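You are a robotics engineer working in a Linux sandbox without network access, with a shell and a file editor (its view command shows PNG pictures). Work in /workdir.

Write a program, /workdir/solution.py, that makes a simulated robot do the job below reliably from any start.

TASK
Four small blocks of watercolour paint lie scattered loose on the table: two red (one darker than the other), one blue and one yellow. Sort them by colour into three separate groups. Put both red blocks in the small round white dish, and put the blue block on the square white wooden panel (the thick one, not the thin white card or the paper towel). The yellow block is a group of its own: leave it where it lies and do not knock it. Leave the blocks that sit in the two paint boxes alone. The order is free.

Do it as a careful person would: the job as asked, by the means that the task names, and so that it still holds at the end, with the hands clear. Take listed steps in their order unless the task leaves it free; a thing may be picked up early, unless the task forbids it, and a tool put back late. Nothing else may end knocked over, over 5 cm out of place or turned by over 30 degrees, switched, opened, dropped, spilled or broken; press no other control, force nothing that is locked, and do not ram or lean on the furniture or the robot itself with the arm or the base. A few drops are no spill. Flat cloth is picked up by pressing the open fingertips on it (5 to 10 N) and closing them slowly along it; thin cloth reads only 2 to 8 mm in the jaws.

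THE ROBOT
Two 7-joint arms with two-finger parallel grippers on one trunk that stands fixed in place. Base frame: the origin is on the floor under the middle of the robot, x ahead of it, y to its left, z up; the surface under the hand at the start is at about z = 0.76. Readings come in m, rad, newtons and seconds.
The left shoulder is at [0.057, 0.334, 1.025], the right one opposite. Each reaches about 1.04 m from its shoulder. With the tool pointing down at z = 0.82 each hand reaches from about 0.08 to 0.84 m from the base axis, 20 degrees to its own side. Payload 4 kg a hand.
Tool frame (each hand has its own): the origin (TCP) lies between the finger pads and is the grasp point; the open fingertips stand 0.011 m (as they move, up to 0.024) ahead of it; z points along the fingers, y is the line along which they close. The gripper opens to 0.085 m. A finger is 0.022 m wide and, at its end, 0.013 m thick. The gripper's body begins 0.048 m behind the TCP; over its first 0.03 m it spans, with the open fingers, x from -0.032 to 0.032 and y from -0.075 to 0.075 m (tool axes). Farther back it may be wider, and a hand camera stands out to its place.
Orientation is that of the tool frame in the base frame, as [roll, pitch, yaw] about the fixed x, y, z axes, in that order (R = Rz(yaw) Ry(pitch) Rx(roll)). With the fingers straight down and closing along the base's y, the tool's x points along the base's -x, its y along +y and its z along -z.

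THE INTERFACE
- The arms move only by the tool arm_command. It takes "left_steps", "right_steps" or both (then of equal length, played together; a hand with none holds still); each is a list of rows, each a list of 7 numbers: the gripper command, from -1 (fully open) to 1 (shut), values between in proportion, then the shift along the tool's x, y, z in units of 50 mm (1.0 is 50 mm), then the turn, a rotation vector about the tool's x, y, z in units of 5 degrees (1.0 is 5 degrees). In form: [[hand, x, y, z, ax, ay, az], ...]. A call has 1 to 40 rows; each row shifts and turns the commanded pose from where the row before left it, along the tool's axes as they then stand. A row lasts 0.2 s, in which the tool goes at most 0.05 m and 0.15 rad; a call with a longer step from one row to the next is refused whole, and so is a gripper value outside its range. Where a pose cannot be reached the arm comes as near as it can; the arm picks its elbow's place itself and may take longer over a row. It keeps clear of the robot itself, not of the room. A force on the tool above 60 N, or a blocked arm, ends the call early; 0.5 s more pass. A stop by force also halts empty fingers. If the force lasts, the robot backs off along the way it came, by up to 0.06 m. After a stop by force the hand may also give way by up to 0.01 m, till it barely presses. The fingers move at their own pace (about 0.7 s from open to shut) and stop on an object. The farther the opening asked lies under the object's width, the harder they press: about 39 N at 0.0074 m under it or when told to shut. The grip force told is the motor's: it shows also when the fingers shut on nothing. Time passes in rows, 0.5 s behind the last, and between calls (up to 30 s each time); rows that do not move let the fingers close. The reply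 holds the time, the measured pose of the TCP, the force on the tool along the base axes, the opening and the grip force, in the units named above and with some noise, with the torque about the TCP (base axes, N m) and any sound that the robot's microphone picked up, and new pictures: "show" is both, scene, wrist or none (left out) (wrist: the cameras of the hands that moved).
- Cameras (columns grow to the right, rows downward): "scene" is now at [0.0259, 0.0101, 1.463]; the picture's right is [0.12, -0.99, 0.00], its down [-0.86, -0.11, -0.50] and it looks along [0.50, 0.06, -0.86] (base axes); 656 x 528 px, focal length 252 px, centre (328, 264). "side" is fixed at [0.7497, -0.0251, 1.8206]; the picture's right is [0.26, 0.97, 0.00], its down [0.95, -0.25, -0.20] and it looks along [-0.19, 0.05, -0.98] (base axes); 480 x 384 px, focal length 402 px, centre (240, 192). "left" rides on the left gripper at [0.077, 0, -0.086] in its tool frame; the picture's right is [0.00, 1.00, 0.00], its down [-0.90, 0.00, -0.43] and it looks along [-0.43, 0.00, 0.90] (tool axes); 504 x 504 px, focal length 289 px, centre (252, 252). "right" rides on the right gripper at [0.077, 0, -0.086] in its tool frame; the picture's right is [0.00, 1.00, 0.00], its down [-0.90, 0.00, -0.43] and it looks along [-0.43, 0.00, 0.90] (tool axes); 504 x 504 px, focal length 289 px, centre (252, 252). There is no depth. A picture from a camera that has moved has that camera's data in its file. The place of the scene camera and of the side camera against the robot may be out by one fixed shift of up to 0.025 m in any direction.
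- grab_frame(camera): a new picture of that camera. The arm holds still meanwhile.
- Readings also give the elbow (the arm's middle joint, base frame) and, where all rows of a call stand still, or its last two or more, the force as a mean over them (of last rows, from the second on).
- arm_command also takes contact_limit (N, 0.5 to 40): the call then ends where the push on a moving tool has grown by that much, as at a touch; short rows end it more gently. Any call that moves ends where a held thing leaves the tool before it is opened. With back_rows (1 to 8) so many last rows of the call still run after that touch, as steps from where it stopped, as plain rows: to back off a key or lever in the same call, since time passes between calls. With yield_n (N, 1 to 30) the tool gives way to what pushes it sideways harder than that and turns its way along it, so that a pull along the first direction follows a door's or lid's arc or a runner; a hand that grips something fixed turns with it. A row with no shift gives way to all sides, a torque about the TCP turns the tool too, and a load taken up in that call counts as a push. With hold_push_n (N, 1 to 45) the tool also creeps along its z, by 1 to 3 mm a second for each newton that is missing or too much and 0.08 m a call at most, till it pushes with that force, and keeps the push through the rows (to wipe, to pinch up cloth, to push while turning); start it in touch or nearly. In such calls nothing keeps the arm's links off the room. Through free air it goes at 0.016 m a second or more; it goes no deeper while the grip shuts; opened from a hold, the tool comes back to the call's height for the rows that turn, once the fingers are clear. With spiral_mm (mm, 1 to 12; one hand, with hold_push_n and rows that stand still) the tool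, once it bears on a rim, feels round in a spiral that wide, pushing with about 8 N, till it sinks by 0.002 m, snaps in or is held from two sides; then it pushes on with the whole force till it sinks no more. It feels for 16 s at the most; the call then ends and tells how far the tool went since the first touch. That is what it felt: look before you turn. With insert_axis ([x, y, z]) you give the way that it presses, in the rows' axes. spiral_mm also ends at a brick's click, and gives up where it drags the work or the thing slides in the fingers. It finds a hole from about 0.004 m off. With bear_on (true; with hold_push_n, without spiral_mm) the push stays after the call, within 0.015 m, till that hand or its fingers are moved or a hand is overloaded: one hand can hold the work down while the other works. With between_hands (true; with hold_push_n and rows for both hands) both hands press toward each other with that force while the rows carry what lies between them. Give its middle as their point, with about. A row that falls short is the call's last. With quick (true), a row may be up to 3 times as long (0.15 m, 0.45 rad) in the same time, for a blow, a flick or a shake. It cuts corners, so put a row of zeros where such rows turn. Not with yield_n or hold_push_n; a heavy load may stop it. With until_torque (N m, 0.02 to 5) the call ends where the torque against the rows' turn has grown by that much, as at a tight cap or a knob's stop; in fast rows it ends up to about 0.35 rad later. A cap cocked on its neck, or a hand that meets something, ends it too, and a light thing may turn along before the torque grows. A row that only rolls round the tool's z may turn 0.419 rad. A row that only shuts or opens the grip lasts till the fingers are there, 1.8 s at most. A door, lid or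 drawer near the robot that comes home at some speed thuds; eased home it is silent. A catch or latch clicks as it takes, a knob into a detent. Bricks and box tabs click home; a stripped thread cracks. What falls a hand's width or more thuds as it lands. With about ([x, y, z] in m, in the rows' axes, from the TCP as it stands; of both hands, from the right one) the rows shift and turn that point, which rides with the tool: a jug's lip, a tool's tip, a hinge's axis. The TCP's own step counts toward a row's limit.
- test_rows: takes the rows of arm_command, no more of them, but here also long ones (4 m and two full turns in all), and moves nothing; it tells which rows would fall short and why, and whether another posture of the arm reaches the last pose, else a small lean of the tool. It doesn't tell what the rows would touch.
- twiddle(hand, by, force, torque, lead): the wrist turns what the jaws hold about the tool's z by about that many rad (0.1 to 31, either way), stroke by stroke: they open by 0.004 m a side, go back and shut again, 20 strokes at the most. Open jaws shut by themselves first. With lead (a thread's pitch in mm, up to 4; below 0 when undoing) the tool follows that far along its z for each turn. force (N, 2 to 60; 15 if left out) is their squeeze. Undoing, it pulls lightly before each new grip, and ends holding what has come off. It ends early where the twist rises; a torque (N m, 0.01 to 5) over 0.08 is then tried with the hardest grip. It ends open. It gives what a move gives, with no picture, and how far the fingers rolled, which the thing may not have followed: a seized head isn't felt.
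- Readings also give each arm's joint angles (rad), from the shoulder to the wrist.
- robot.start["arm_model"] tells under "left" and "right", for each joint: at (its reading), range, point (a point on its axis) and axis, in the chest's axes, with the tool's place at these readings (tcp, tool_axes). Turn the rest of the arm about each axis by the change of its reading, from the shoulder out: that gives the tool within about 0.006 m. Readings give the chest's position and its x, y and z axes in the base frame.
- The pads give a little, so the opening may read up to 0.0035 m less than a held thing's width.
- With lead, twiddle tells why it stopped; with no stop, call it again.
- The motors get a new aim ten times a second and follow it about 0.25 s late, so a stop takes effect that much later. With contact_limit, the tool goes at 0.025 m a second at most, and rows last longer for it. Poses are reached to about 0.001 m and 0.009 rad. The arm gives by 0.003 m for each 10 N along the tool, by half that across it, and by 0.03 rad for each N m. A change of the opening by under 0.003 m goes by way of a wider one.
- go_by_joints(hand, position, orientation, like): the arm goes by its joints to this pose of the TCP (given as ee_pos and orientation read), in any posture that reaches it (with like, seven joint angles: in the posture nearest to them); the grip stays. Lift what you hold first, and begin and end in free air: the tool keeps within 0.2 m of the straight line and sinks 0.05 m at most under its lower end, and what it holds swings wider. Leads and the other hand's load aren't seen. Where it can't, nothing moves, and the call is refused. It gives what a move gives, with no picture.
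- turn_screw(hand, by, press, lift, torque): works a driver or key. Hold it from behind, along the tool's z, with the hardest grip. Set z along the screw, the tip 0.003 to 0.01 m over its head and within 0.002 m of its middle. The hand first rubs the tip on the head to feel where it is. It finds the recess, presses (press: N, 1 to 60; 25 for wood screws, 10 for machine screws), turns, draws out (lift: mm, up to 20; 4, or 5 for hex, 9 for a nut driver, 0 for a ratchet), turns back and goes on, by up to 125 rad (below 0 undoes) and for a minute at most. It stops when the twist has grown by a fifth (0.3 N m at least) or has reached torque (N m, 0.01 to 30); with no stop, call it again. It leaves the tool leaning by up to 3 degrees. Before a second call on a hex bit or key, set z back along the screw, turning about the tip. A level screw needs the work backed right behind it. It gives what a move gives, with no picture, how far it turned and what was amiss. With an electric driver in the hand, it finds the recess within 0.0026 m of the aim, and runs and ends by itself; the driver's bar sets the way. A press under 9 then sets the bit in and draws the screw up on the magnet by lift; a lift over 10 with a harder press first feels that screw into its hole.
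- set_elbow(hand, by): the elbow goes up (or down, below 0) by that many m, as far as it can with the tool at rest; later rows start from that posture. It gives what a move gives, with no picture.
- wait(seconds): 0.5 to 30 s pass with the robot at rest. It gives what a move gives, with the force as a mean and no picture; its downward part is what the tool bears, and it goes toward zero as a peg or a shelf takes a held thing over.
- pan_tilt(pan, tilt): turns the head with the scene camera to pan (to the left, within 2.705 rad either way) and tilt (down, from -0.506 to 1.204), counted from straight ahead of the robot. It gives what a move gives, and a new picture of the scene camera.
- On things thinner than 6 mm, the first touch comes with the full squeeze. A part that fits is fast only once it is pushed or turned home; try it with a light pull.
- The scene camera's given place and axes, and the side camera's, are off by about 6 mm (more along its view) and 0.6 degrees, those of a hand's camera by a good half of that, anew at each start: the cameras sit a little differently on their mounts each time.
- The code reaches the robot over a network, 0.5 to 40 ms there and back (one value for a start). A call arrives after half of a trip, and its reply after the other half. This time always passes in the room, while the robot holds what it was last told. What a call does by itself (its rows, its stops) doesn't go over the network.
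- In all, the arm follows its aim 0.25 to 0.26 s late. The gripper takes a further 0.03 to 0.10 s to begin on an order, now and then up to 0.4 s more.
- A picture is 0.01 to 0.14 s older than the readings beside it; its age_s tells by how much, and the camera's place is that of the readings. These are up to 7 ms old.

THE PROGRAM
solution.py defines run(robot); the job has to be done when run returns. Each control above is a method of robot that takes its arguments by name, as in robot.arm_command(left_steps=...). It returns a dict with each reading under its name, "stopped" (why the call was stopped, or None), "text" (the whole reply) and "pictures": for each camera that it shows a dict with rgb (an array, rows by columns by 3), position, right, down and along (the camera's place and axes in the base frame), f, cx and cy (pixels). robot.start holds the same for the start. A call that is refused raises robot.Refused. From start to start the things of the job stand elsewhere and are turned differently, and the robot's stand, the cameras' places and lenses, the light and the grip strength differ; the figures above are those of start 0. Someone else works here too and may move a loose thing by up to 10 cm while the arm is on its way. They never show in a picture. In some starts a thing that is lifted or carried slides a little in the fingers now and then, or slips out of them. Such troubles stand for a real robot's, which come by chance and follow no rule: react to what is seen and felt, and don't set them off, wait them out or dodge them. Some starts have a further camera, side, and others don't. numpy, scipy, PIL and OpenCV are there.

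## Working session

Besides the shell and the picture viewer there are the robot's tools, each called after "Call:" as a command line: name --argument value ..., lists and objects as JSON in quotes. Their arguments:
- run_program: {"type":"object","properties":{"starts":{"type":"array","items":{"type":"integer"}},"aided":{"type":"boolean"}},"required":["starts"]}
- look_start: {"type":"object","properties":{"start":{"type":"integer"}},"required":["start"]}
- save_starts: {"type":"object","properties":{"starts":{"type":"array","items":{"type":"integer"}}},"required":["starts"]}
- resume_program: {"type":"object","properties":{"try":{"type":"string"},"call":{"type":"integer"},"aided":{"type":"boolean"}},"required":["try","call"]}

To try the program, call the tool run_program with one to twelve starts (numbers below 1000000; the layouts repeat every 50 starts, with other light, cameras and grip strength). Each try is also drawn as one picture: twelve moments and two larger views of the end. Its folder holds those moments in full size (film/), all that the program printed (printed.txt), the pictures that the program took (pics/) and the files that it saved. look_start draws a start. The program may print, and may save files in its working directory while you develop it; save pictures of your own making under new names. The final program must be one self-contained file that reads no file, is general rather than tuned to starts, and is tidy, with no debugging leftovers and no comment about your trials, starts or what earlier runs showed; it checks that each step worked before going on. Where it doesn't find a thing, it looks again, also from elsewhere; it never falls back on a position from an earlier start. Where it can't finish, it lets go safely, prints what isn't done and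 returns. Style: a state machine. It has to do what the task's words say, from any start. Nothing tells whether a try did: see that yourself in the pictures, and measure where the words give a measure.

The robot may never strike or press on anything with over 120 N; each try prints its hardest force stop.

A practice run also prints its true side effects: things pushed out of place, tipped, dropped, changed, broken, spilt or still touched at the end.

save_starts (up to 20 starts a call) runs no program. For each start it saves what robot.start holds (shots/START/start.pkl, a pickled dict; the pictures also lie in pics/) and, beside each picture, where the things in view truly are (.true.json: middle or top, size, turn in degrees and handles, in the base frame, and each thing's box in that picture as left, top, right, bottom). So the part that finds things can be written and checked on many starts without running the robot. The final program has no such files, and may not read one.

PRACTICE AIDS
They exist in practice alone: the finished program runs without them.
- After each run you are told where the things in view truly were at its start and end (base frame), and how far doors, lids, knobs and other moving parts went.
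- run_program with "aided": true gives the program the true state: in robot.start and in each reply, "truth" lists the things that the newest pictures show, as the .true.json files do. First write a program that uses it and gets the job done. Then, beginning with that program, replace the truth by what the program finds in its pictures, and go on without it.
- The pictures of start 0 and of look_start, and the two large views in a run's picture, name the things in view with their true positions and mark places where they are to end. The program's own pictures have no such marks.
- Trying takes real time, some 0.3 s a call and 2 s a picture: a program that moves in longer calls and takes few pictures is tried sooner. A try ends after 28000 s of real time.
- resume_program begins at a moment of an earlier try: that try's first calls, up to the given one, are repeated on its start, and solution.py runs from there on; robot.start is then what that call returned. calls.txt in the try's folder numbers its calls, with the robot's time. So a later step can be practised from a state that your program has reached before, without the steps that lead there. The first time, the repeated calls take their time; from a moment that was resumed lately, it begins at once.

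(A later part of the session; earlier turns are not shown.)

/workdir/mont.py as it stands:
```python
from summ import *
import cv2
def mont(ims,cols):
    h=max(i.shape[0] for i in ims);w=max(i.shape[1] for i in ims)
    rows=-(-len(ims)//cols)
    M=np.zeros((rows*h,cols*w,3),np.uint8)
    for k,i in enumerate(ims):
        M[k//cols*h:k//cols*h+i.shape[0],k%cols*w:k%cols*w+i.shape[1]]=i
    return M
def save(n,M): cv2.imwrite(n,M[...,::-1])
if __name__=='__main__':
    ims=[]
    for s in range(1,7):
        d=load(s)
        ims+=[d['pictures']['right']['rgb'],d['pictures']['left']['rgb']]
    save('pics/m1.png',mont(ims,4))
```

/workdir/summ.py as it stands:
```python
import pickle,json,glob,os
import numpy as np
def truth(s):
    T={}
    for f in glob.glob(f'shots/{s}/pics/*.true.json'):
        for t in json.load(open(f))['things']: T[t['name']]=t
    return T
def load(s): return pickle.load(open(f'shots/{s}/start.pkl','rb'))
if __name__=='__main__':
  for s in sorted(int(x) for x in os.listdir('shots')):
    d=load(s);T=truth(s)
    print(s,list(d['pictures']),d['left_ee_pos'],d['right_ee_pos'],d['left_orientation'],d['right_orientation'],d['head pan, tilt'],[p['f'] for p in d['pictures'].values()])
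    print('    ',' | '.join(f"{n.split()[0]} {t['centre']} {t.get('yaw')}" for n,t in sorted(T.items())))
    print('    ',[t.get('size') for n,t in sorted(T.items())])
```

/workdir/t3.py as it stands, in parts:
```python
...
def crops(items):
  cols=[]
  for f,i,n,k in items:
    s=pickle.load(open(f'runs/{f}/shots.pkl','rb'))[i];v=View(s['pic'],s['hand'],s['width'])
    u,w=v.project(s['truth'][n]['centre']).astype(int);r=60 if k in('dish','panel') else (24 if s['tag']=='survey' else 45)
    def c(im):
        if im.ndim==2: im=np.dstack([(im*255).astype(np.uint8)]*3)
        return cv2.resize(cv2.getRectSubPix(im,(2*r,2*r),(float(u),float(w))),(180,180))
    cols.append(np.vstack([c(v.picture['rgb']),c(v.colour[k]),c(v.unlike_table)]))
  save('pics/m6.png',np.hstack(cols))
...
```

Call:
run_program --starts '[0,14,16,23]' --aided true

```text
start 0: the program ran to its end; ended at 222 s after 121 calls; force stops 0; side effects: none; picture: runs/006_start0/film.png
truly, at the start (base frame, m): crimson paint pan middle [0.661, 0.284, 0.765], turned -149.0 degrees; mixing dish middle [0.671, 0.384, 0.775], turned -123.0 degrees; scarlet paint pan middle [0.561, 0.034, 0.765], turned -149.0 degrees; cobalt blue paint pan middle [0.613, 0.037, 0.765], turned 121.0 degrees; white painting panel middle [0.693, -0.336, 0.765], turned -70.0 degrees; lemon yellow paint pan middle [0.713, 0.151, 0.765], turned 86.0 degrees; pencil middle [0.85, 0.28, 0.764], turned -78.0 degrees
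truly, at the end (base frame, m): crimson paint pan middle [0.671, 0.4, 0.777], turned -90.0 degrees; mixing dish middle [0.672, 0.386, 0.775], turned -122.0 degrees; scarlet paint pan middle [0.673, 0.379, 0.772], turned -90.0 degrees; cobalt blue paint pan middle [0.691, -0.335, 0.774], turned 90.0 degrees; white painting panel middle [0.693, -0.336, 0.765], turned -70.0 degrees; lemon yellow paint pan middle [0.713, 0.151, 0.765], turned 86.0 degrees
truly, parts that move: ink pad lid turns from 0 (shut) to 125 (open) degrees: -0 at the start, -0 to -0 on the way, -0 at the end; dryer filter lid turns from 0 (shut) to 110 (open) degrees: -0 at the start, -0 to -0 on the way, -0 at the end
Done: both red blocks are in the dish and the blue block is on the panel.

start 14: the program ran to its end; ended at 221 s after 122 calls; force stops 0; side effects: none; picture: runs/006_start14/film.png
truly, at the start (base frame, m): crimson paint pan middle [0.675, 0.208, 0.765], turned 56.0 degrees; mixing dish middle [0.771, 0.281, 0.775], turned 176.0 degrees; scarlet paint pan middle [0.804, -0.082, 0.765], turned -6.0 degrees; cobalt blue paint pan middle [0.832, -0.246, 0.765], turned -168.0 degrees; white painting panel middle [0.66, -0.157, 0.765], turned 26.0 degrees; lemon yellow paint pan middle [0.626, 0.061, 0.765], turned -40.0 degrees
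truly, at the end (base frame, m): crimson paint pan middle [0.775, 0.286, 0.772], turned 90.0 degrees; mixing dish middle [0.773, 0.279, 0.775], turned 177.0 degrees; scarlet paint pan middle [0.77, 0.262, 0.774], turned 80.0 degrees; cobalt blue paint pan middle [0.66, -0.155, 0.774], turned -163.0 degrees; white painting panel middle [0.66, -0.157, 0.765], turned 26.0 degrees; lemon yellow paint pan middle [0.626, 0.061, 0.765], turned -40.0 degrees
truly, parts that move: ink pad lid turns from 0 (shut) to 125 (open) degrees: -0 at the start, -0 to -0 on the way, -0 at the end
Done: both red blocks are in the dish and the blue block is on the panel.

start 16: the program ran to its end; ended at 296 s after 164 calls; force stops 0; side effects: none; picture: runs/006_start16/film.png
truly, at the start (base frame, m): crimson paint pan middle [0.689, -0.068, 0.765], turned -104.0 degrees; mixing dish middle [0.826, 0.122, 0.775], turned 75.0 degrees; scarlet paint pan middle [0.751, -0.434, 0.765], turned -111.0 degrees; cobalt blue paint pan middle [0.674, -0.028, 0.765], turned 93.0 degrees; white painting panel middle [0.778, -0.607, 0.765], turned 144.0 degrees; lemon yellow paint pan middle [0.832, -0.297, 0.765], turned -89.0 degrees
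truly, at the end (base frame, m): crimson paint pan middle [0.822, 0.106, 0.777], turned -102.0 degrees; mixing dish middle [0.824, 0.121, 0.775], turned 73.0 degrees; scarlet paint pan middle [0.826, 0.126, 0.772], turned -102.0 degrees; cobalt blue paint pan middle [0.775, -0.606, 0.774], turned -21.0 degrees; white painting panel middle [0.778, -0.607, 0.765], turned 144.0 degrees; lemon yellow paint pan middle [0.832, -0.297, 0.765], turned -89.0 degrees
truly, parts that move: dryer filter lid turns from 0 (shut) to 110 (open) degrees: -0 at the start, -0 to -0 on the way, -0 at the end; ink pad lid turns from 0 (shut) to 125 (open) degrees: -0 at the start, -0 to -0 on the way, -0 at the end
grasp: the fingers did not shut on the red block
Done: both red blocks are in the dish and the blue block is on the panel.

start 23: the program ran to its end; ended at 299 s after 171 calls; force stops 0; side effects: none; picture: runs/006_start23/film.png
truly, at the start (base frame, m): crimson paint pan middle [0.663, -0.05, 0.765], turned -46.0 degrees; mixing dish middle [0.827, 0.112, 0.775], turned 0.0 degrees; scarlet paint pan middle [0.689, -0.453, 0.765], turned 45.0 degrees; cobalt blue paint pan middle [0.782, 0.028, 0.765], turned 86.0 degrees; white painting panel middle [0.79, -0.607, 0.765], turned -61.0 degrees; lemon yellow paint pan middle [0.775, -0.18, 0.765], turned 129.0 degrees
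truly, at the end (base frame, m): crimson paint pan middle [0.81, 0.117, 0.772], turned -10.0 degrees; mixing dish middle [0.824, 0.115, 0.775], turned 2.0 degrees; scarlet paint pan middle [0.837, 0.113, 0.774], turned 80.0 degrees; cobalt blue paint pan middle [0.789, -0.605, 0.774], turned 69.0 degrees; white painting panel middle [0.79, -0.607, 0.765], turned -61.0 degrees; lemon yellow paint pan middle [0.775, -0.18, 0.765], turned 129.0 degrees
truly, parts that move: dryer filter lid turns from 0 (shut) to 110 (open) degrees: -0 at the start, -0 to -0 on the way, -0 at the end
grasp: the fingers did not shut on the red block
Done: both red blocks are in the dish and the blue block is on the panel.
```

```bash
cd /workdir; cut -c1-210 runs/006_start16/log.txt; grep -A8 -E "grasp|set_down" runs/006_start23/log.txt | grep -v STOP | grep -E "grasp|feel|shut|FAIL|set_down" | cut -c1-150; grep -E "feel|shut|set_down|grasp" runs/006_start0/log.txt | cut -c1-120
```

```text
[0] get_ready 
[0] survey 
[44]    view 0 l dish 0.827 0.122 0 q0.83
[44]    view 1 l 
[44]    view 2 l dish 0.822 0.124 0 q0.90
[44]    view 3 l dish 0.825 0.122 0 q0.98 | red 0.689 -0.068 164 q0.85 | blue 0.674 -0.029 2 q0.92
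[44]    view 4 r panel 0.781 -0.608 54 q0.87 | red 0.751 -0.433 164 q0.90 | yellow 0.832 -0.295 10 q0.65
[44]    view 5 r red 0.751 -0.433 158 q0.93 | yellow 0.832 -0.296 178 q0.78
[44]    view 6 r 
[44]    view 7 r dish 0.826 0.122 0 q0.92 | red 0.751 -0.434 158 q0.90 | red 0.689 -0.067 166 q0.87 | blue 0.675 -0.027 6 q0.93 | yellow 0.832 -0.296 178 q0.65
[44] choose 
[44] aim 
[62]    view 8 r red 0.690 -0.067 166 q0.94 | blue 0.674 -0.027 2 q0.97
[65]    view 9 r red 0.689 -0.067 166 q0.93 | blue 0.674 -0.027 2 q0.97
[65] grasp right blue xy [ 0.674 -0.027] yaw 92 tilt 0.32 span 0.032 open 0.050 cost 0.62
[75]    STOP stopped in row 18 (right hand): the force on the tool changed by as much as was asked; the commanded pose now 
[75]    feel True tip 0.1 w 50.3 at [ 0.6756 -0.0303] j [0.073, 1.183, -0.674, 0.942, 0.365, 1.035, 1.096]
[77]    shut 31.8 tip 1.2
[79] carry 
[87]    view 10 r panel 0.778 -0.607 54 q0.95
[87] set_down xy [ 0.778 -0.607] yaw -21 tilt 0.32
[97]    STOP stopped in row 36 (right hand): the force on the tool changed by as much as was asked; the commanded pose now 
[97]    feel True tip 10.6 w 31.8 at [ 0.7733 -0.6059] j [-0.398, 1.117, -0.073, 0.85, 0.08, 0.857, -0.026]
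[102] inspect 
[104]    view 11 r panel 0.778 -0.607 54 q0.89 | blue 0.776 -0.606 68 q0.97
[104] choose 
[104] aim 
[112]    view 12 l red 0.689 -0.069 166 q0.93
[115]    view 13 l red 0.689 -0.069 166 q0.94
[115] grasp left red xy [ 0.689 -0.069] yaw -14 tilt 0.32 span 0.021 open 0.039 cost 0.44
[125]    STOP stopped in row 17 (left hand): the force on the tool changed by as much as was asked; the commanded pose now l
[125]    feel True tip -0.1 w 39.0 at [ 0.6853 -0.0676] j [0.653, 1.079, 0.105, 0.97, 0.03, 0.799, -0.393]
[128]    shut 0.1 tip 1.0
[132]    FAIL StepFailed('the fingers did not shut on the red block')
[132] recover 
[132] choose 
[132] aim 
[140]    view 14 r red 0.751 -0.434 158 q0.95 | yellow 0.832 -0.297 0 q0.81
[144]    view 15 r red 0.751 -0.434 158 q0.94
[144] grasp right red xy [ 0.751 -0.434] yaw -22 tilt 0.08 span 0.021 open 0.039 cost 0.89
[154]    STOP stopped in row 18 (right hand): the force on the tool changed by as much as was asked; the commanded pose now 
[154]    feel True tip 0.2 w 39.6 at [ 0.7503 -0.4335] j [-0.162, 1.136, -0.061, 0.798, 0.08, 1.136, -0.276]
[156]    shut 21.4 tip 1.7
[158] carry 
[165]    view 16 r red 0.738 0.004 170 q0.95
[165] set_down xy [0.689 0.073] yaw 0 tilt 0.24
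[177]    STOP stopped in row 40 (right hand): the force on the tool changed by as much as was asked; the commanded pose now 
[177]    feel True tip 2.6 w 21.4 at [0.687  0.0729] j [0.621, 1.169, -0.014, 0.724, 0.169, 1.061, -0.695]
[182] inspect 
[185]    view 17 r red 0.692 0.074 2 q0.96 | red 0.739 0.004 170 q0.92
[185] choose 
[185] aim 
[194]    view 18 l red 0.692 0.073 2 q0.96 | red 0.739 0.003 170 q0.91
[198]    view 19 l red 0.691 0.073 2 q0.96 | red 0.738 0.003 170 q0.92
[198] grasp left red xy [0.691 0.073] yaw 2 tilt 0.32 span 0.021 open 0.039 cost 0.43
[209]    STOP stopped in row 17 (left hand): the force on the tool changed by as much as was asked; the commanded pose now l
[209]    feel True tip 0.3 w 38.9 at [0.6881 0.0723] j [0.517, 0.948, 0.119, 1.283, 0.091, 0.632, -0.56]
[211]    shut 21.1 tip 0.7
[212] carry 
[217]    view 20 l dish 0.826 0.121 0 q0.97 | red 0.739 0.004 172 q0.89
[217] set_down xy [0.828 0.131] yaw -11 tilt 0.32
[229]    STOP stopped in row 38 (left hand): the force on the tool changed by as much as was asked; the commanded pose now l
[229]    feel True tip 9.3 w 21.1 at [0.8241 0.1309] j [0.253, 1.192, -0.04, 0.677, 0.082, 0.949, -0.113]
[234] inspect 
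[237]    view 21 l dish 0.825 0.128 0 q0.91 | red 0.828 0.133 170 q0.97 | red 0.739 0.003 170 q0.89
[237] choose 
[237] aim 
[241]    view 22 l dish 0.824 0.126 0 q0.87 | red 0.828 0.135 166 q0.97 | red 0.738 0.003 172 q0.94
[244]    view 23 l red 0.738 0.003 170 q0.94
[244] grasp left red xy [0.738 0.003] yaw -10 tilt 0.32 span 0.021 open 0.039 cost 0.44
[253]    STOP stopped in row 18 (left hand): the force on the tool changed by as much as was asked; the commanded pose now l
[253]    feel True tip 0.1 w 39.2 at [0.7348 0.0039] j [0.494, 1.096, 0.017, 0.927, 0.11, 0.819, -0.382]
[256]    shut 21.2 tip 0.7
[257] carry 
[262]    view 24 l dish 0.826 0.128 0 q0.90 | red 0.828 0.133 170 q0.97
[262] set_down xy [0.824 0.11 ] yaw -10 tilt 0.32
[271]    STOP stopped in row 31 (left hand): the force on the tool changed by as much as was asked; the commanded pose now l
[271]    feel True tip 18.5 w 21.2 at [0.8197 0.1115] j [0.279, 1.19, -0.044, 0.649, 0.084, 0.984, -0.138]
[276] inspect 
[278]    view 25 l dish 0.823 0.120 0 q0.83 | red 0.822 0.107 154 q0.95 | red 0.826 0.126 170 q0.83
[278] choose 
[278] verify 
[282]    view 26 l dish 0.823 0.120 0 q0.83 | red 0.822 0.109 16 q0.90 | red 0.826 0.126 168 q0.83
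[292]    view 27 r panel 0.778 -0.606 54 q0.89 | blue 0.775 -0.605 68 q0.97
[292] choose 
[292] finish table 0.7608 mounts [[5.9, -1.2, 3.6, 2.9, 0.5, 1.1], [3.1, 5.4, 5.1, 2.7, 3.0, -3.6]]
[66] grasp right blue xy [0.782 0.029] yaw -2 tilt 0.4 span 0.021 open 0.039 cost 0.54
[76]    feel True tip 0.1 w 39.2 at [0.7774 0.0286] j [0.499, 1.248, -0.171, 0.623, 0.454, 0.97, -0.768]
[78]    shut 21.2 tip 1.3
[89] set_down xy [ 0.789 -0.606] yaw -21 tilt 0.4
[100]    feel True tip 10.6 w 21.2 at [ 0.7837 -0.6047] j [-0.469, 1.105, -0.272, 0.939, 0.344, 0.731, -0.18]
[120] grasp left red xy [ 0.663 -0.05 ] yaw 44 tilt 0.32 span 0.021 open 0.039 cost 0.48
[129]    feel True tip 0.2 w 39.0 at [ 0.6602 -0.0522] j [0.771, 1.216, 0.255, 0.658, 0.08, 1.239, -1.478]
[132]    shut 0.0 tip 1.0
[136]    FAIL StepFailed('the fingers did not shut on the red block')
[147] grasp left red xy [ 0.713 -0.099] yaw -46 tilt 0.32 span 0.032 open 0.050 cost 0.59
[157]    feel True tip 0.2 w 50.6 at [ 0.7109 -0.0975] j [0.459, 1.203, -0.297, 0.73, 0.239, 0.923, 0.164]
[159]    shut 31.6 tip 0.3
[166] set_down xy [0.817 0.114] yaw -11 tilt 0.32
[177]    feel True tip 12.2 w 31.6 at [0.8124 0.1163] j [0.251, 1.176, -0.12, 0.709, 0.171, 0.948, -0.168]
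[196] grasp right red xy [ 0.688 -0.453] yaw -46 tilt 0.08 span 0.021 open 0.039 cost 0.89
[206]    feel True tip 0.2 w 38.9 at [ 0.6874 -0.4529] j [-0.241, 0.998, -0.154, 1.126, 0.218, 0.97, -0.763]
[208]    shut 21.3 tip 1.7
[217] set_down xy [0.688 0.004] yaw 0 tilt 0.08
[228]    feel True tip 1.6 w 21.3 at [0.6881 0.0031] j [0.419, 1.199, -0.298, 0.677, 0.339, 1.229, -0.628]
[248] grasp left red xy [0.689 0.003] yaw 2 tilt 0.32 span 0.021 open 0.039 cost 0.44
[258]    feel True tip 0.3 w 39.6 at [0.6852 0.0014] j [0.531, 1.018, -0.066, 1.121, 0.34, 0.761, -0.808]
[261]    shut 21.2 tip 0.6
[267] set_down xy [0.839 0.112] yaw -11 tilt 0.32
[277]    feel True tip 12.8 w 21.2 at [0.8332 0.1135] j [0.23, 1.258, -0.232, 0.532, 0.281, 1.049, -0.182]
[74] grasp right blue xy [0.612 0.038] yaw 32 tilt 0.0 span 0.021 open 0.039 cost 0.09
[83]    feel True tip 0.1 w 39.2 at [0.6128 0.0397] j [0.482, 1.124, -0.3, 0.866, 0.291, 1.183, -0.175]
[86]    shut 21.1 tip 0.8
[93] set_down xy [ 0.693 -0.335] yaw -0 tilt 0.0
[105]    feel True tip 10.4 w 21.1 at [ 0.693  -0.3351] j [-0.089, 1.012, -0.187, 1.056, 0.185, 1.084, -0.098]
[124] grasp left red xy [0.56  0.034] yaw -58 tilt 0.0 span 0.021 open 0.039 cost 0.10
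[132]    feel True tip 0.0 w 38.6 at [0.5598 0.0344] j [0.517, 0.909, -0.031, 1.318, 0.031, 0.915, 0.459]
[135]    shut 21.0 tip 1.5
[142] set_down xy [0.671 0.374] yaw -0 tilt 0.0
[154]    feel True tip 10.8 w 21.0 at [0.6707 0.3751] j [0.021, 0.96, 0.201, 1.166, -0.185, 1.035, 0.199]
[170] grasp left red xy [0.66  0.284] yaw -60 tilt 0.0 span 0.021 open 0.039 cost 0.12
[180]    feel True tip 0.2 w 39.2 at [0.66   0.2833] j [0.051, 0.953, -0.051, 1.216, 0.049, 0.974, 0.942]
[183]    shut 21.0 tip 2.0
[189] set_down xy [0.67  0.398] yaw -1 tilt 0.0
[200]    feel True tip 19.9 w 21.0 at [0.6712 0.3972] j [-0.031, 0.955, 0.173, 1.138, -0.161, 1.066, 0.223]
```

```bash
cd /workdir; cat > ends.py <<'E'
from mont import *
import sys
ims=[]
for f in sys.argv[1:]:
    S=pickle.load(open(f+'/shots.pkl','rb'))
    for s in [s for s in S if s['tag']=='verify'][-2:]:
        im=s['pic']['rgb'][110:330,142:362].copy();cv2.putText(im,f.split('start')[1].strip('/'),(3,14),0,.5,(255,255,255));ims.append(im)
save('pics/ends.png',mont(ims,8))
E
python3 ends.py runs/006_*
```

```text
(no output)
```

View /workdir/pics/ends.png

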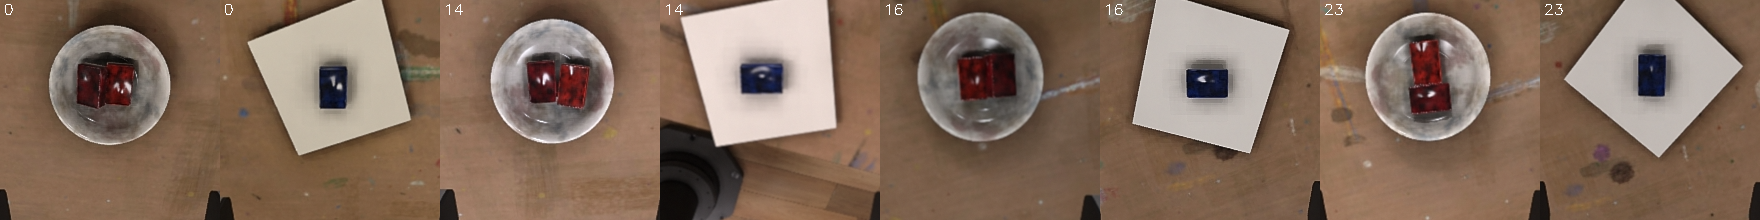

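```bash
cd /workdir && wc -l src/*.py && cat src/a_head.py src/b_see.py
```

```text
   61 src/a_head.py
  285 src/b_see.py
  174 src/c_hand.py
  162 src/d_plan.py
  396 src/e_fsm.py
   31 src/gather.py
   68 src/gather0.py
   55 src/z_debug.py
 1232 total
"""Sorts the loose paint blocks: both reds into the dish, the blue onto the panel.

The hand cameras find each thing by fitting its silhouette to a colour map. A state
machine (class Sorter) moves one block at a time and checks every step by sight or touch.
Lengths are in metres, angles in radians, places in the base frame.
"""
import itertools
from dataclasses import dataclass, replace

import cv2
import numpy as np
from scipy.optimize import least_squares
from scipy.spatial.transform import Rotation

# The things: sizes are (length, width, height).
TABLE_GUESS = 0.76
TABLE_COLOUR = np.array([131.0, 100.0, 76.0])
BLOCK_FLAT = (0.032, 0.021, 0.010)
BLOCK_TIPPED = ((0.032, 0.010, 0.021), (0.021, 0.010, 0.032))
DISH = (0.089, 0.089, 0.029)
DISH_FLOOR = 0.007
PANEL = (0.102, 0.102, 0.009)
COUNT = {"dish": 1, "panel": 1, "red": 2, "blue": 1, "yellow": 1}
GOAL = {"red": "dish", "blue": "panel"}
WORK_AREA = (np.array([0.35, -0.85]), np.array([0.97, 0.75]))
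LEAST_QUALITY = {"dish": 0.72, "panel": 0.72, "red": 0.6, "blue": 0.62, "yellow": 0.52}
SAME_PLACE = 0.013

# The hands.
FULL_OPENING = 0.085
FINGER_HALF_WIDTH = 0.011
FINGER_THICKNESS = 0.013
TILTS = (0.0, 0.08, 0.16, 0.24, 0.32, 0.40, 0.48)
CARRY_HEIGHT = 0.05
UP = np.array([0.0, 0.0, 1.0])


def turn(vector):
    return Rotation.from_rotvec(vector).as_matrix()


def heading(angle):
    return np.array([np.cos(angle), np.sin(angle)])


def bearing(vector):
    return float(np.arctan2(vector[1], vector[0]))


def wrap(angle, period=2 * np.pi):
    return (angle + period / 2) % period - period / 2


def length(vector):
    return float(np.linalg.norm(vector))


def ramp(value, zero_at, one_at):
    return np.clip((value - zero_at) / (one_at - zero_at), 0, 1)


# ---------------------------------------------------------------- seeing

@dataclass(eq=False)
class Thing:
    """A thing as last seen; yaw is the direction of its length, base its underside's z."""
    kind: str
    xy: np.ndarray
    yaw: float
    size: tuple
    base: float
    quality: float = 0.0

    @property
    def top(self):
        return self.base + self.size[2]

    @property
    def floor(self):
        """The height at which a block rests in this dish or on this panel."""
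        return self.base + DISH_FLOOR if self.kind == "dish" else self.top

    def footprint(self):
        if self.kind == "dish":
            return self.xy + self.size[0] / 2 * heading(np.linspace(0, 2 * np.pi, 40)).T
        corners = np.array([[1, 1], [1, -1], [-1, -1], [-1, 1]]) * self.size[:2] / 2
        return self.xy + corners @ [heading(self.yaw), heading(self.yaw + np.pi / 2)]

    def solid(self):
        """Points whose convex hull is the thing."""
        outline = self.footprint()
        foot = self.xy + (outline - self.xy) * (0.6 if self.kind == "dish" else 1.0)
        return np.vstack([np.c_[outline, np.full(len(outline), self.top)],
                          np.c_[foot, np.full(len(foot), self.base)]])

    def distance(self, points):
        """Distance of points from the footprint, negative inside it."""
        offset = np.asarray(points) - self.xy
        if self.kind == "dish":
            return np.linalg.norm(offset, axis=-1) - self.size[0] / 2
        axes = np.array([heading(self.yaw), heading(self.yaw + np.pi / 2)])
        excess = np.abs(offset @ axes.T) - np.array(self.size[:2]) / 2
        return np.linalg.norm(np.maximum(excess, 0), axis=-1) + np.minimum(excess.max(axis=-1), 0)

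    def bears(self, xy):
        """Whether a block with its middle at xy rests in this dish or on this panel."""
        return self.distance(xy) < (-0.010 if self.kind == "dish" else 0.0)


class View:
    """A picture of a hand camera with its geometry and its colour maps."""

    def __init__(self, picture, hand_name, opening):
        self.picture = picture
        self.hand_name = hand_name
        self.focal = picture["f"]
        self.centre = np.array([picture["cx"], picture["cy"]]) - 0.5
        self.set_mount(np.zeros(6))
        self.clear = self._past_fingers(opening)
        self.colour, self.unlike_table = self._colour_maps()

    def set_mount(self, mount):
        """Corrects the camera's given pose by a shift and a turn in its own axes."""
        axes = np.array([self.picture[name] for name in ("right", "down", "along")])
        self.position = self.picture["position"] + mount[:3] @ axes
        self.axes = turn(mount[3:]) @ axes

    def _past_fingers(self, opening):
        """1 where the camera sees past the gripper and what it holds, else 0."""
        rows, columns = np.indices(self.picture["rgb"].shape[:2])
        down = (rows - self.centre[1]) / self.focal
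        aside = np.abs(columns - self.centre[0]) / self.focal
        if opening > 0.9 * FULL_OPENING:
            clear = (down < 0.12) | ((down < 0.58) & (aside < 0.29))
        else:
            clear = (down < 0.0) | ((down < 0.25) & (aside > 0.17 + 4.5 * opening))
        return clear.astype(np.float32)

    def _colour_maps(self):
        """How much each pixel looks like each kind of thing, with the table as grey card."""
        rgb = cv2.GaussianBlur(self.picture["rgb"].astype(np.float32), (0, 0), 0.7)
        pixels = rgb[self.clear > 0][::7]
        brown = pixels[(pixels[:, 0] > 1.35 * pixels[:, 2]) & (pixels[:, 0] > 50)]
        table = np.median(brown if len(brown) > 500 else pixels, axis=0)
        rgb *= (TABLE_COLOUR / np.maximum(table, 1)).astype(np.float32)
        red, green, blue = np.moveaxis(np.log(rgb + 12), 2, 0)
        light = rgb.mean(axis=2)
        white = ramp(red - blue, 0.35, 0.23) * ramp(light, 50, 80)
        colour = {
            "red": ramp(red - green, 0.38, 0.55) * ramp(green - blue, 0.42, 0.26) * ramp(light, 100, 78),
            "blue": ramp(blue - red, 0.0, 0.25) * ramp(blue - green, 0.05, 0.2) * ramp(light, 85, 62),
            "yellow": ramp(green - blue, 0.40, 0.60) * ramp(red - green, 0.30, 0.20),
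            "dish": white,
            "panel": white * ramp(light, 105, 130),
        }
        unlike_table = np.maximum(ramp(green - blue, 0.19, 0.10), ramp(light, 42, 28))
        return {kind: value * self.clear for kind, value in colour.items()}, unlike_table

    def project(self, points):
        local = (np.asarray(points) - self.position) @ self.axes.T
        return self.centre + self.focal * local[..., :2] / np.maximum(local[..., 2:], 1e-3)

    def cast(self, pixels, z):
        """Where the rays through these pixels meet the level plane at z."""
        rays = np.c_[(pixels - self.centre) / self.focal, np.ones(len(pixels))] @ self.axes
        drop = np.minimum(rays[:, 2:], -1e-3)
        return self.position[:2] + rays[:, :2] * (z - self.position[2]) / drop

    def from_above(self, images, xs, ys, z):
        """The images redrawn on a grid in the plane at z: rows go with ys, columns with xs."""
        grid = np.stack(np.broadcast_arrays(xs[None, :], ys[:, None], z), axis=-1)
        lookup = self.project(grid).astype(np.float32)
        return [cv2.remap(image, lookup, None, cv2.INTER_LINEAR) for image in images]

    def silhouette(self, thing):
        return cv2.convexHull(self.project(thing.solid()).astype(np.float32))[:, 0]

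    def shows(self, thing):
        pixels = np.round(self.silhouette(thing)).astype(int)
        if pixels.min() < 0 or (pixels >= self.clear.shape[::-1]).any():
            return False
        return bool(self.clear[pixels[:, 1], pixels[:, 0]].all())


def stencil(polygon, size, grow=0):
    image = np.zeros(size, np.uint8)
    corners = np.round(polygon * 16).astype(np.int32)
    cv2.fillConvexPoly(image, corners, 255, cv2.LINE_8, 4)
    if grow:
        image = cv2.dilate(image, cv2.getStructuringElement(cv2.MORPH_ELLIPSE, (2 * grow + 1,) * 2))
    return image.astype(np.float32) / 255


def fit(view, guess, colour, on_table=True):
    """The pose near a guess at which the thing's silhouette best matches the colour map.

    Glare and deep shadow count partly as a block's colour; blocks count as dish or panel.
    The quality is the share of the silhouette that is filled, less what spills round it.
    """
    is_block = guess.kind not in GOAL.values()
    if is_block:
        cell, slack, border, least_seen = 0.0006, 28, 6, 0.97
        body = np.maximum(colour, 0.68 * view.unlike_table)
    else:
        cell, slack, border, least_seen = 0.001, 32, 4, 0.6
        body = np.maximum(colour, 0.9 * np.maximum(view.colour["red"], view.colour["blue"]))

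    def outline(yaw):
        return (view.cast(view.silhouette(replace(guess, yaw=yaw)), guess.top) - guess.xy) / cell

    half = int(np.linalg.norm(outline(0.0), axis=1).max() * 1.15) + 2 * border + 1
    size = (2 * half + 1,) * 2
    steps = np.arange(-half - slack, half + slack + 1) * cell
    body, paint, unlike, clear = view.from_above(
        [body * view.clear, colour, view.unlike_table * view.clear, view.clear],
        guess.xy[0] + steps, guess.xy[1] + steps, guess.top)

    def match(yaw):
        polygon = outline(yaw) + half
        inside = stencil(polygon, size)
        ring = stencil(polygon, size, border) - inside
        score = (cv2.matchTemplate(2 * body - clear, inside / inside.sum(), cv2.TM_CCORR)
                 - 0.5 * cv2.matchTemplate(paint, ring / ring.sum(), cv2.TM_CCORR))
        _, peak, _, place = cv2.minMaxLoc(cv2.GaussianBlur(score, (0, 0), 1.5))
        return peak, yaw, place

    best = match(0.0)
    if guess.kind != "dish":
        best = max(map(match, np.radians(np.arange(0, 180 if is_block else 90, 10))))
        best = max(map(match, best[1] + np.radians(np.arange(-6, 7, 2))))
    _, yaw, (column, row) = best

    window = np.s_[row:row + size[0], column:column + size[1]]
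    polygon = outline(yaw) + half
    inside = stencil(polygon, size)
    ring = stencil(polygon, size, 2 * border) - stencil(polygon, size, border - 1)

    def share(image, region):
        return (image[window] * region).sum() / (clear[window] * region).sum()

    quality = 0.0
    if (clear[window][inside > 0].mean() > least_seen
            and clear[window][ring > 0].mean() > least_seen - 0.12):
        if is_block:
            filled = share(np.maximum(paint, 0.9 * unlike), inside) * ramp(share(paint, inside), 0.05, 0.25)
            spilt = share(paint, ring) * (0.7 if guess.kind == "red" else 2.0)
            quality = filled - spilt - 0.3 * on_table * share(unlike, ring)
        else:
            quality = 1 - 2 * (1 - share(body, inside)) - 0.8 * share(paint, ring)
    xy = guess.xy + (np.array([column, row]) - slack) * cell
    return replace(guess, xy=xy, yaw=float(yaw), quality=float(quality))


def seeds(view, colour, z, spread, level, most):
    """The places in the work area where a colour is densest, the densest first."""
    cell = spread / 3
    xs, ys = (np.arange(low, high, cell) for low, high in zip(*WORK_AREA))
    density = cv2.GaussianBlur(view.from_above([colour], xs, ys, z)[0], (0, 0), 3)
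    found = []
    while len(found) < most:
        _, peak, _, (column, row) = cv2.minMaxLoc(density)
        if peak < level:
            break
        found.append(np.array([xs[column], ys[row]]))
        cv2.circle(density, (column, row), 8, 0, -1)
    return found


def find_goals(view, table):
    """The dish and the panel, as far as shown: white things of the right shape and size."""
    fits = [fit(view, Thing(kind, xy, 0.0, size, table), view.colour[kind])
            for kind, size in (("dish", DISH), ("panel", PANEL))
            for xy in seeds(view, view.colour[kind], table + size[2], 0.024, 0.4, 5)]
    found = []
    for goal in sorted(fits, key=lambda t: -t.quality):
        taken = any(t.kind == goal.kind or length(t.xy - goal.xy) < 0.06 for t in found)
        if goal.quality > LEAST_QUALITY[goal.kind] and not taken:
            found.append(goal)
    return found


def find_blocks(view, kind, table, goals, maybe_tipped):
    """The blocks of one colour, whether on the table, in the dish or on the panel."""
    colour = view.colour[kind].copy()
    found = []
    for xy in seeds(view, colour, table + BLOCK_FLAT[2], 0.006, 0.18, 12):
        base = table
        for goal in goals:
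            if goal.bears(xy):
                base = goal.floor
        block = fit(view, Thing(kind, xy, 0.0, BLOCK_FLAT, base), colour, base == table)
        if maybe_tipped and 0.3 < block.quality < 0.85:
            for size in BLOCK_TIPPED:
                tipped = fit(view, Thing(kind, xy, 0.0, size, base), colour, base == table)
                if tipped.quality > max(block.quality + 0.08, 0.85):
                    block = tipped
        new = all(length(block.xy - t.xy) > SAME_PLACE for t in found)
        if new and block.quality > LEAST_QUALITY[kind]:
            found.append(block)
            colour *= 1 - stencil(view.silhouette(block), colour.shape, 1)
    return sorted(found, key=lambda t: -t.quality)[:COUNT[kind]]


def calibrate(views):
    """Each hand camera's mounting error and the table's height, from the table's own marks.

    Marks seen in two pictures must fall on the same spot of the table top.
    """
    sift = cv2.SIFT_create(1500, contrastThreshold=0.008)
    marks = []
    for view in views:
        grey = cv2.cvtColor(view.picture["rgb"], cv2.COLOR_RGB2GRAY)
        points, looks = sift.detectAndCompute(grey, view.clear.astype(np.uint8))
        if len(points) > 1:
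            marks.append((view, np.array([point.pt for point in points]) - 0.25, looks))
    pairs = []
    for (one, pixels1, looks1), (two, pixels2, looks2) in itertools.combinations(marks, 2):
        matches = cv2.BFMatcher(cv2.NORM_L2, crossCheck=True).match(looks1, looks2)
        first = pixels1[[match.queryIdx for match in matches]]
        second = pixels2[[match.trainIdx for match in matches]]
        apart = np.linalg.norm(one.cast(first, TABLE_GUESS) - two.cast(second, TABLE_GUESS), axis=1)
        near = apart < 0.03
        if near.sum() >= 8:
            pairs.append((one, first[near], two, second[near]))

    expected = np.array(([0.004] * 3 + [0.007] * 3) * 2 + [0.005])

    def unpack(values):
        values = values * expected
        return {"left": values[:6], "right": values[6:12]}, TABLE_GUESS + values[12]

    def misfit(values):
        mounts, table = unpack(values)
        for view in views:
            view.set_mount(mounts[view.hand_name])
        gaps = [(one.cast(first, table) - two.cast(second, table)).ravel() / 0.0006
                for one, first, two, second in pairs]
        return np.concatenate(gaps + [values])

    values = np.zeros(len(expected))
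    for loss in ("soft_l1", "cauchy"):
        values = least_squares(misfit, values, loss=loss, f_scale=1.5).x
    misfit(values)
    return unpack(values)
```

```bash
cd /workdir && cat src/c_hand.py src/d_plan.py
```

```text
# ---------------------------------------------------------------- moving

class StepFailed(Exception):
    """A move did not do what it should; the state machine recovers from it."""


def attitude(yaw, tilt):
    """Fingers down, the camera's side toward yaw, and the fingers leaning that way by tilt."""
    return turn(yaw * UP) @ turn([0, -tilt, 0]) @ np.diag([1.0, -1.0, -1.0])


def tip_length(opening):
    """How far the fingertips stand ahead of the TCP."""
    return 0.024 - 0.013 * (opening / FULL_OPENING) ** 2.7


def tool_pose(xy, z, yaw, tilt, opening):
    """The TCP's pose that has the pads' low part over xy and their lowest edge at z."""
    rotation = attitude(yaw, tilt)
    rise = FINGER_HALF_WIDTH * np.sin(tilt)
    tips = np.r_[xy + rise * heading(yaw), z + rise]
    return tips - tip_length(opening) * rotation[:, 2], rotation


class Hand:
    """One arm with its gripper and camera."""

    def __init__(self, robot, name):
        self.robot = robot
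        self.name = name
        self.side = 1 if name == "left" else -1
        model = robot.start["arm_model"][name]
        shoulder, elbow, wrist = np.array(model["point"])[[1, 3, 5]]
        chest_axes = np.array(robot.start["chest axes"])
        self.shoulder = robot.start["chest position"] + shoulder @ chest_axes
        self.reach = length(elbow - shoulder) + length(wrist - elbow) - 0.018
        self.wrist_to_tcp = length(model["tcp"] - wrist)
        self.mount = np.zeros(6)
        self.asked_opening = FULL_OPENING
        self._read(robot.start)
        self.aim = self.position, self.rotation

    def _read(self, reply):
        self.position = np.array(reply[f"{self.name}_ee_pos"])
        self.rotation = Rotation.from_euler("xyz", reply[f"{self.name}_orientation"]).as_matrix()
        self.opening = reply[f"{self.name}_gripper_width"]
        self.joints = list(reply[f"{self.name}_joint angles"])

    def _off(self, position, rotation):
        angle = Rotation.from_matrix(self.rotation.T @ rotation).magnitude()
        return length(self.position - position) > 0.004 or angle > 0.03

    def _run(self, steps, **options):
        grip = float(np.clip(1 - 2 * self.asked_opening / FULL_OPENING, -1, 1))
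        rows = [[grip, *map(float, step)] for step in steps]
        reply = self.robot.arm_command(**{f"{self.name}_steps": rows}, **options)
        self._read(reply)
        return reply["stopped"]

    def _steps(self, position, rotation, shares):
        """Rows along the straight way from the present aim, each covering its share."""
        start, axes = self.aim
        twist = Rotation.from_matrix(axes.T @ rotation).as_rotvec()
        steps = []
        for share in shares:
            shift = axes.T @ (position - start) * share
            steps.append([*(shift / 0.05), *(np.degrees(twist * share) / 5)])
            axes = axes @ turn(twist * share)
        return steps

    def outward(self, xy):
        return bearing(xy - self.shoulder[:2])

    def _wrist(self, position, rotation):
        return position - self.wrist_to_tcp * rotation[:, 2] - self.shoulder

    def reaches(self, position, rotation):
        return length(self._wrist(position, rotation)) < self.reach

    def within_reach(self, position, rotation):
        """The pose, drawn level toward the shoulder as far as it must be."""
        wrist = self._wrist(position, rotation)
        excess = length(wrist[:2]) - np.sqrt(self.reach ** 2 - wrist[2] ** 2)
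        return position - max(excess, 0) * np.r_[heading(bearing(wrist)), 0], rotation

    def move(self, position, rotation, speed=0.2):
        """Goes straight to a pose, easing in and out, and never turning the back way round."""
        yaws = bearing(self.aim[1][:, 0]), bearing(rotation[:, 0])
        if abs(yaws[1] - yaws[0]) > 2.0:
            halfway = (self.aim[0] + position) / 2, attitude(sum(yaws) / 2, 0.1)
            self.move(*self.within_reach(*halfway), speed)
        for _ in range(2):
            angle = Rotation.from_matrix(self.aim[1].T @ rotation).magnitude()
            rows = int(np.ceil(max(length(position - self.aim[0]) / (0.2 * speed), angle / 0.13, 1)))
            pace = np.convolve(np.ones(rows), np.ones(3))
            steps = self._steps(position, rotation, pace / pace.sum())
            stopped = None
            while steps and not stopped:
                stopped, steps = self._run(steps[:40]), steps[40:]
            if not stopped and not self._off(position, rotation):
                self.aim = position, rotation
                return
            self.aim = self.position, self.rotation
            if stopped:
                raise StepFailed(f"the {self.name} arm was stopped: {stopped}")
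        raise StepFailed(f"the {self.name} hand did not reach its pose")

    def trim(self):
        """Takes out what the last move fell short by."""
        if length(self.position - self.aim[0]) > 0.0012:
            wanted, self.aim = self.aim, (self.position, self.rotation)
            self.move(*wanted)

    def tip_height(self):
        """The z of the fingertips' lowest edge."""
        return (self.position[2] + tip_length(self.opening) * self.rotation[2, 2]
                - FINGER_HALF_WIDTH * abs(self.rotation[2, 0]))

    def holds_something(self):
        return self.asked_opening == 0 and self.opening > 0.005

    def rise(self, by, speed=0.1):
        self.move(*self.within_reach(self.aim[0] + by * UP, self.aim[1]), speed)

    def feel_down(self, by):
        """Sinks slowly until it touches something; tells whether it did."""
        position, rotation = self.aim[0] - by * UP, self.aim[1]
        rows = int(np.clip(by / 0.0012, 1, 40))
        stopped = self._run(self._steps(position, rotation, [1 / rows] * rows), contact_limit=3.0)
        self.aim = (self.position, self.rotation) if stopped else (position, rotation)
        return bool(stopped)

    def set_opening(self, opening):
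        self.asked_opening = opening
        self._run([[0] * 6])
        if opening > 0 and abs(self.opening - opening) > 0.002:
            self._run([[0] * 6] * 3)

    def take_posture(self, position, rotation):
        """Goes by the joints to a pose, with the wrist's roll near the middle of its range."""
        orientation = Rotation.from_matrix(rotation).as_euler("xyz").tolist()
        for like in ([-0.5, 0.4, -0.6, 1.7, 0.3, 1.0, 0.0], self.joints[:6] + [0.0], None):
            options = {"like": like} if like else {}
            try:
                self._read(self.robot.go_by_joints(hand=self.name, position=position.tolist(),
                                                   orientation=orientation, **options))
            except self.robot.Refused:
                continue
            self.aim = self.position, self.rotation
            if not self._off(position, rotation):
                return
        self.move(position, rotation)

    def park_pose(self):
        return np.array([0.45, 0.48 * self.side, 1.04]), attitude(0.0, 0.2)

    def view_pose(self, point, yaw, tilt, distance, ahead):
        """A pose with the point that far along the fingers, and ahead on the camera's side."""
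        for tilt in [tilt] + [t for t in TILTS if t > tilt]:
            rotation = attitude(yaw, tilt)
            position = point - distance * rotation[:, 2] - ahead * rotation[:, 0]
            if self.reaches(position, rotation):
                break
        return self.within_reach(position, rotation)

    def photograph(self):
        """A picture taken once the arm has come to rest."""
        self._run([[0] * 6])
        picture = self.robot.grab_frame(camera=self.name)["pictures"][self.name]
        view = View(picture, self.name, self.opening)
        view.set_mount(self.mount)
        return view


# ---------------------------------------------------------------- planning

@dataclass
class Grip:
    """A way to take a block. The fingers close across yaw; span is the block's size there."""
    hand: Hand
    block: Thing
    xy: np.ndarray
    yaw: float
    tilt: float
    span: float
    opening: float
    cost: float

    def carried(self, xy, yaw):
        """The block as it lies when this grip is at xy with that yaw."""
        ahead = (self.block.xy - self.xy) @ heading(self.yaw)
        return replace(self.block, xy=xy + ahead * heading(yaw), yaw=self.block.yaw + yaw - self.yaw)


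@dataclass
class Berth:
    """Where a carried block is to be set down, and the tip heights at which it may touch."""
    xy: np.ndarray
    yaw: float
    tilt: float
    lowest: float
    highest: float


def least_tilt(hand, xy, yaw, table, at_least=0.0):
    """The least tilt with which the hand can work at xy, or None."""
    for tilt in TILTS:
        if tilt >= at_least and hand.reaches(*tool_pose(xy, table + CARRY_HEIGHT, yaw, tilt, 0.0)):
            return tilt
    return None


def tilt_for_goal(hand, goal):
    yaw = hand.outward(goal.xy)
    return least_tilt(hand, goal.xy + 0.012 * heading(yaw), yaw, goal.base)


def finger_room(xy, yaw, tilt, opening, thing):
    """How far from a thing the fingers stay as they come down round xy."""
    height = thing.size[2]
    middle, half = FINGER_HALF_WIDTH * np.sin(tilt), FINGER_HALF_WIDTH * np.cos(tilt)
    ahead = np.linspace(middle - half - height * np.tan(tilt), middle + half, 9)
    aside = opening / 2 + np.linspace(0, FINGER_THICKNESS + 0.2 * height, 4)
    grid = np.array(list(itertools.product(ahead, np.r_[aside, -aside])))
    return thing.distance(xy + grid @ [heading(yaw), heading(yaw + np.pi / 2)]).min()


def relay_spot(hand, other, start, goal, things):
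    """A free spot among the things, so on the table, where one hand passes a block to the other."""
    if tilt_for_goal(other, goal) is None:
        return None
    places = np.array([thing.xy for thing in things] + [start, goal.xy])
    xs, ys = (np.arange(low, high + 0.01, 0.01) for low, high in zip(places.min(0), places.max(0)))
    spots = np.array(list(itertools.product(xs, ys)))
    room = np.min([thing.distance(spots) for thing in things], axis=0)
    far = np.max([np.linalg.norm(spots - h.shoulder[:2], axis=1) for h in (hand, other)], axis=0)
    cost = np.maximum(far, 0.7) + 4 * np.maximum(0.06 - room, 0) + 0.1 * np.abs(spots[:, 1])
    cost += 0.5 * np.maximum(xs[0] + 0.04 - spots[:, 0], 0)
    return spots[np.argmin(cost)]


def plan_grip(block, goal, things, hands, failed):
    """The best way to take a block: room for the fingers, little tilt, no change of hands."""
    others = [thing for thing in things if thing is not block]
    near = [thing for thing in others if thing.distance(block.xy) < 0.08
            and not (thing.kind in GOAL.values() and thing.bears(block.xy))]
    in_dish = any(thing.kind == "dish" and thing.bears(block.xy) for thing in others)
    grips = []
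    for hand, other in (hands, hands[::-1]):
        onward_tilt, hand_cost = tilt_for_goal(hand, goal), 0.0
        if onward_tilt is None:
            spot = relay_spot(hand, other, block.xy, goal, others)
            if spot is None or length(spot - block.xy) < 0.03:
                continue
            onward_tilt, hand_cost = least_tilt(hand, spot, 0.0, goal.base), 0.7
        if onward_tilt is None:
            continue
        outward = hand.outward(block.xy)
        hand_cost += 0.2 * length(block.xy - hand.shoulder[:2])
        for quarter, skew in itertools.product(range(4), (0.0, 0.2, -0.2)):
            yaw = outward + wrap(block.yaw + quarter * np.pi / 2 + skew - outward)
            if abs(yaw - outward) > 1.85:
                continue
            free, span = block.size[:2] if quarter % 2 == 0 else block.size[1::-1]
            width = span * np.cos(skew) + min(free, 2 * FINGER_HALF_WIDTH) * abs(np.sin(skew))
            for slide in np.array([0, 0.15, -0.15, 0.3, -0.3]) * free:
                xy = block.xy + slide * heading(yaw)
                tilt = least_tilt(hand, xy, yaw, goal.base, onward_tilt)
                if tilt is None:
                    continue
                for gap in (0.004, 0.003) if in_dish else (0.009, 0.006, 0.004, 0.003):
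                    opening = width + 2 * gap
                    room = {thing: finger_room(xy, yaw, tilt, opening, thing) for thing in near}
                    if any(r < (0.0025 if t.kind == "yellow" else 0.0) for t, r in room.items()):
                        continue
                    margin = min([gap] + [r - 0.002 * (t.kind == "yellow") for t, r in room.items()])
                    cost = (hand_cost + tilt + 120 * max(0.007 - margin, 0) - 5 * gap
                            + 0.15 * (span > free) + 25 * abs(slide) + 1.5 * abs(skew)
                            + 0.05 * abs(yaw - outward) + 0.3 * (abs(yaw - outward) > 1.6))
                    cost += 0.5 * sum(old.hand is hand and length(old.block.xy - block.xy) < 0.01
                                      and abs(wrap(old.yaw - yaw, np.pi)) < 0.5 for old in failed)
                    grips.append(Grip(hand, block, xy, yaw, tilt, span, opening, cost))
    return min(grips, key=lambda grip: grip.cost, default=None)


def berth_in_dish(grip, dish, inside):
    """A place near the dish's middle that leaves room for the other block, or lies beside it."""
    hand, outward = grip.hand, grip.hand.outward(dish.xy)
    offsets = np.array(list(itertools.product(np.arange(-0.024, 0.025, 0.002), repeat=2)))
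    best_cost, best = np.inf, None
    for yaw in outward + np.radians(np.arange(-90, 91, 5)):
        block = grip.carried(np.zeros(2), yaw)
        corners = block.footprint()
        edge = np.vstack([corners + share * (np.roll(corners, 1, 0) - corners)
                          for share in (0, 0.25, 0.5, 0.75)])
        if inside:
            cost = np.linalg.norm(offsets[:, None] + corners, axis=2).max(axis=1)
            for other in inside:
                room = other.distance(dish.xy + offsets[:, None] + edge).min(axis=1)
                cost += 5 * np.maximum(0.002 - room, 0)
        else:
            aside = 0.010 * heading(block.yaw + np.pi / 2)
            aside *= -1 if aside @ heading(outward) > 0 else 1
            cost = np.linalg.norm(offsets + block.xy - aside, axis=1)
        xy = dish.xy + offsets[np.argmin(cost)]
        tilt = least_tilt(hand, xy, yaw, dish.base, grip.tilt)
        if tilt is not None:
            total = cost.min() + 0.002 * abs(yaw - outward) + 0.04 * (tilt - grip.tilt)
            if total < best_cost:
                best_cost, best = total, Berth(xy, yaw, tilt, dish.floor - 0.003, dish.top - 0.003)
    return best


def berth_on_level(grip, xy, yaw, z, table):
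    """A place on the panel or on the table."""
    tilt = least_tilt(grip.hand, xy, yaw, table, grip.tilt)
    if tilt is None:
        return None
    return Berth(xy - grip.carried(np.zeros(2), yaw).xy, yaw, tilt, z - 0.004, z + 0.016)


def detours(start, end, shun, nearest_x):
    """Points to pass so that a block is not carried over the things to shun."""
    way = end - start
    points = []
    for thing in sorted(shun, key=lambda t: (t.xy - start) @ way):
        share = (thing.xy - start) @ way / max(way @ way, 1e-6)
        foot = start + share * way
        radius = thing.size[0] / 2 + 0.04
        if 0 < share < 1 and length(foot - thing.xy) < radius:
            aside = radius * heading(bearing(way) + np.pi / 2)
            sides = [xy for xy in (thing.xy + aside, thing.xy - aside) if xy[0] >= nearest_x]
            points += sorted(sides, key=lambda xy: length(xy - foot))[:1]
    return points
```

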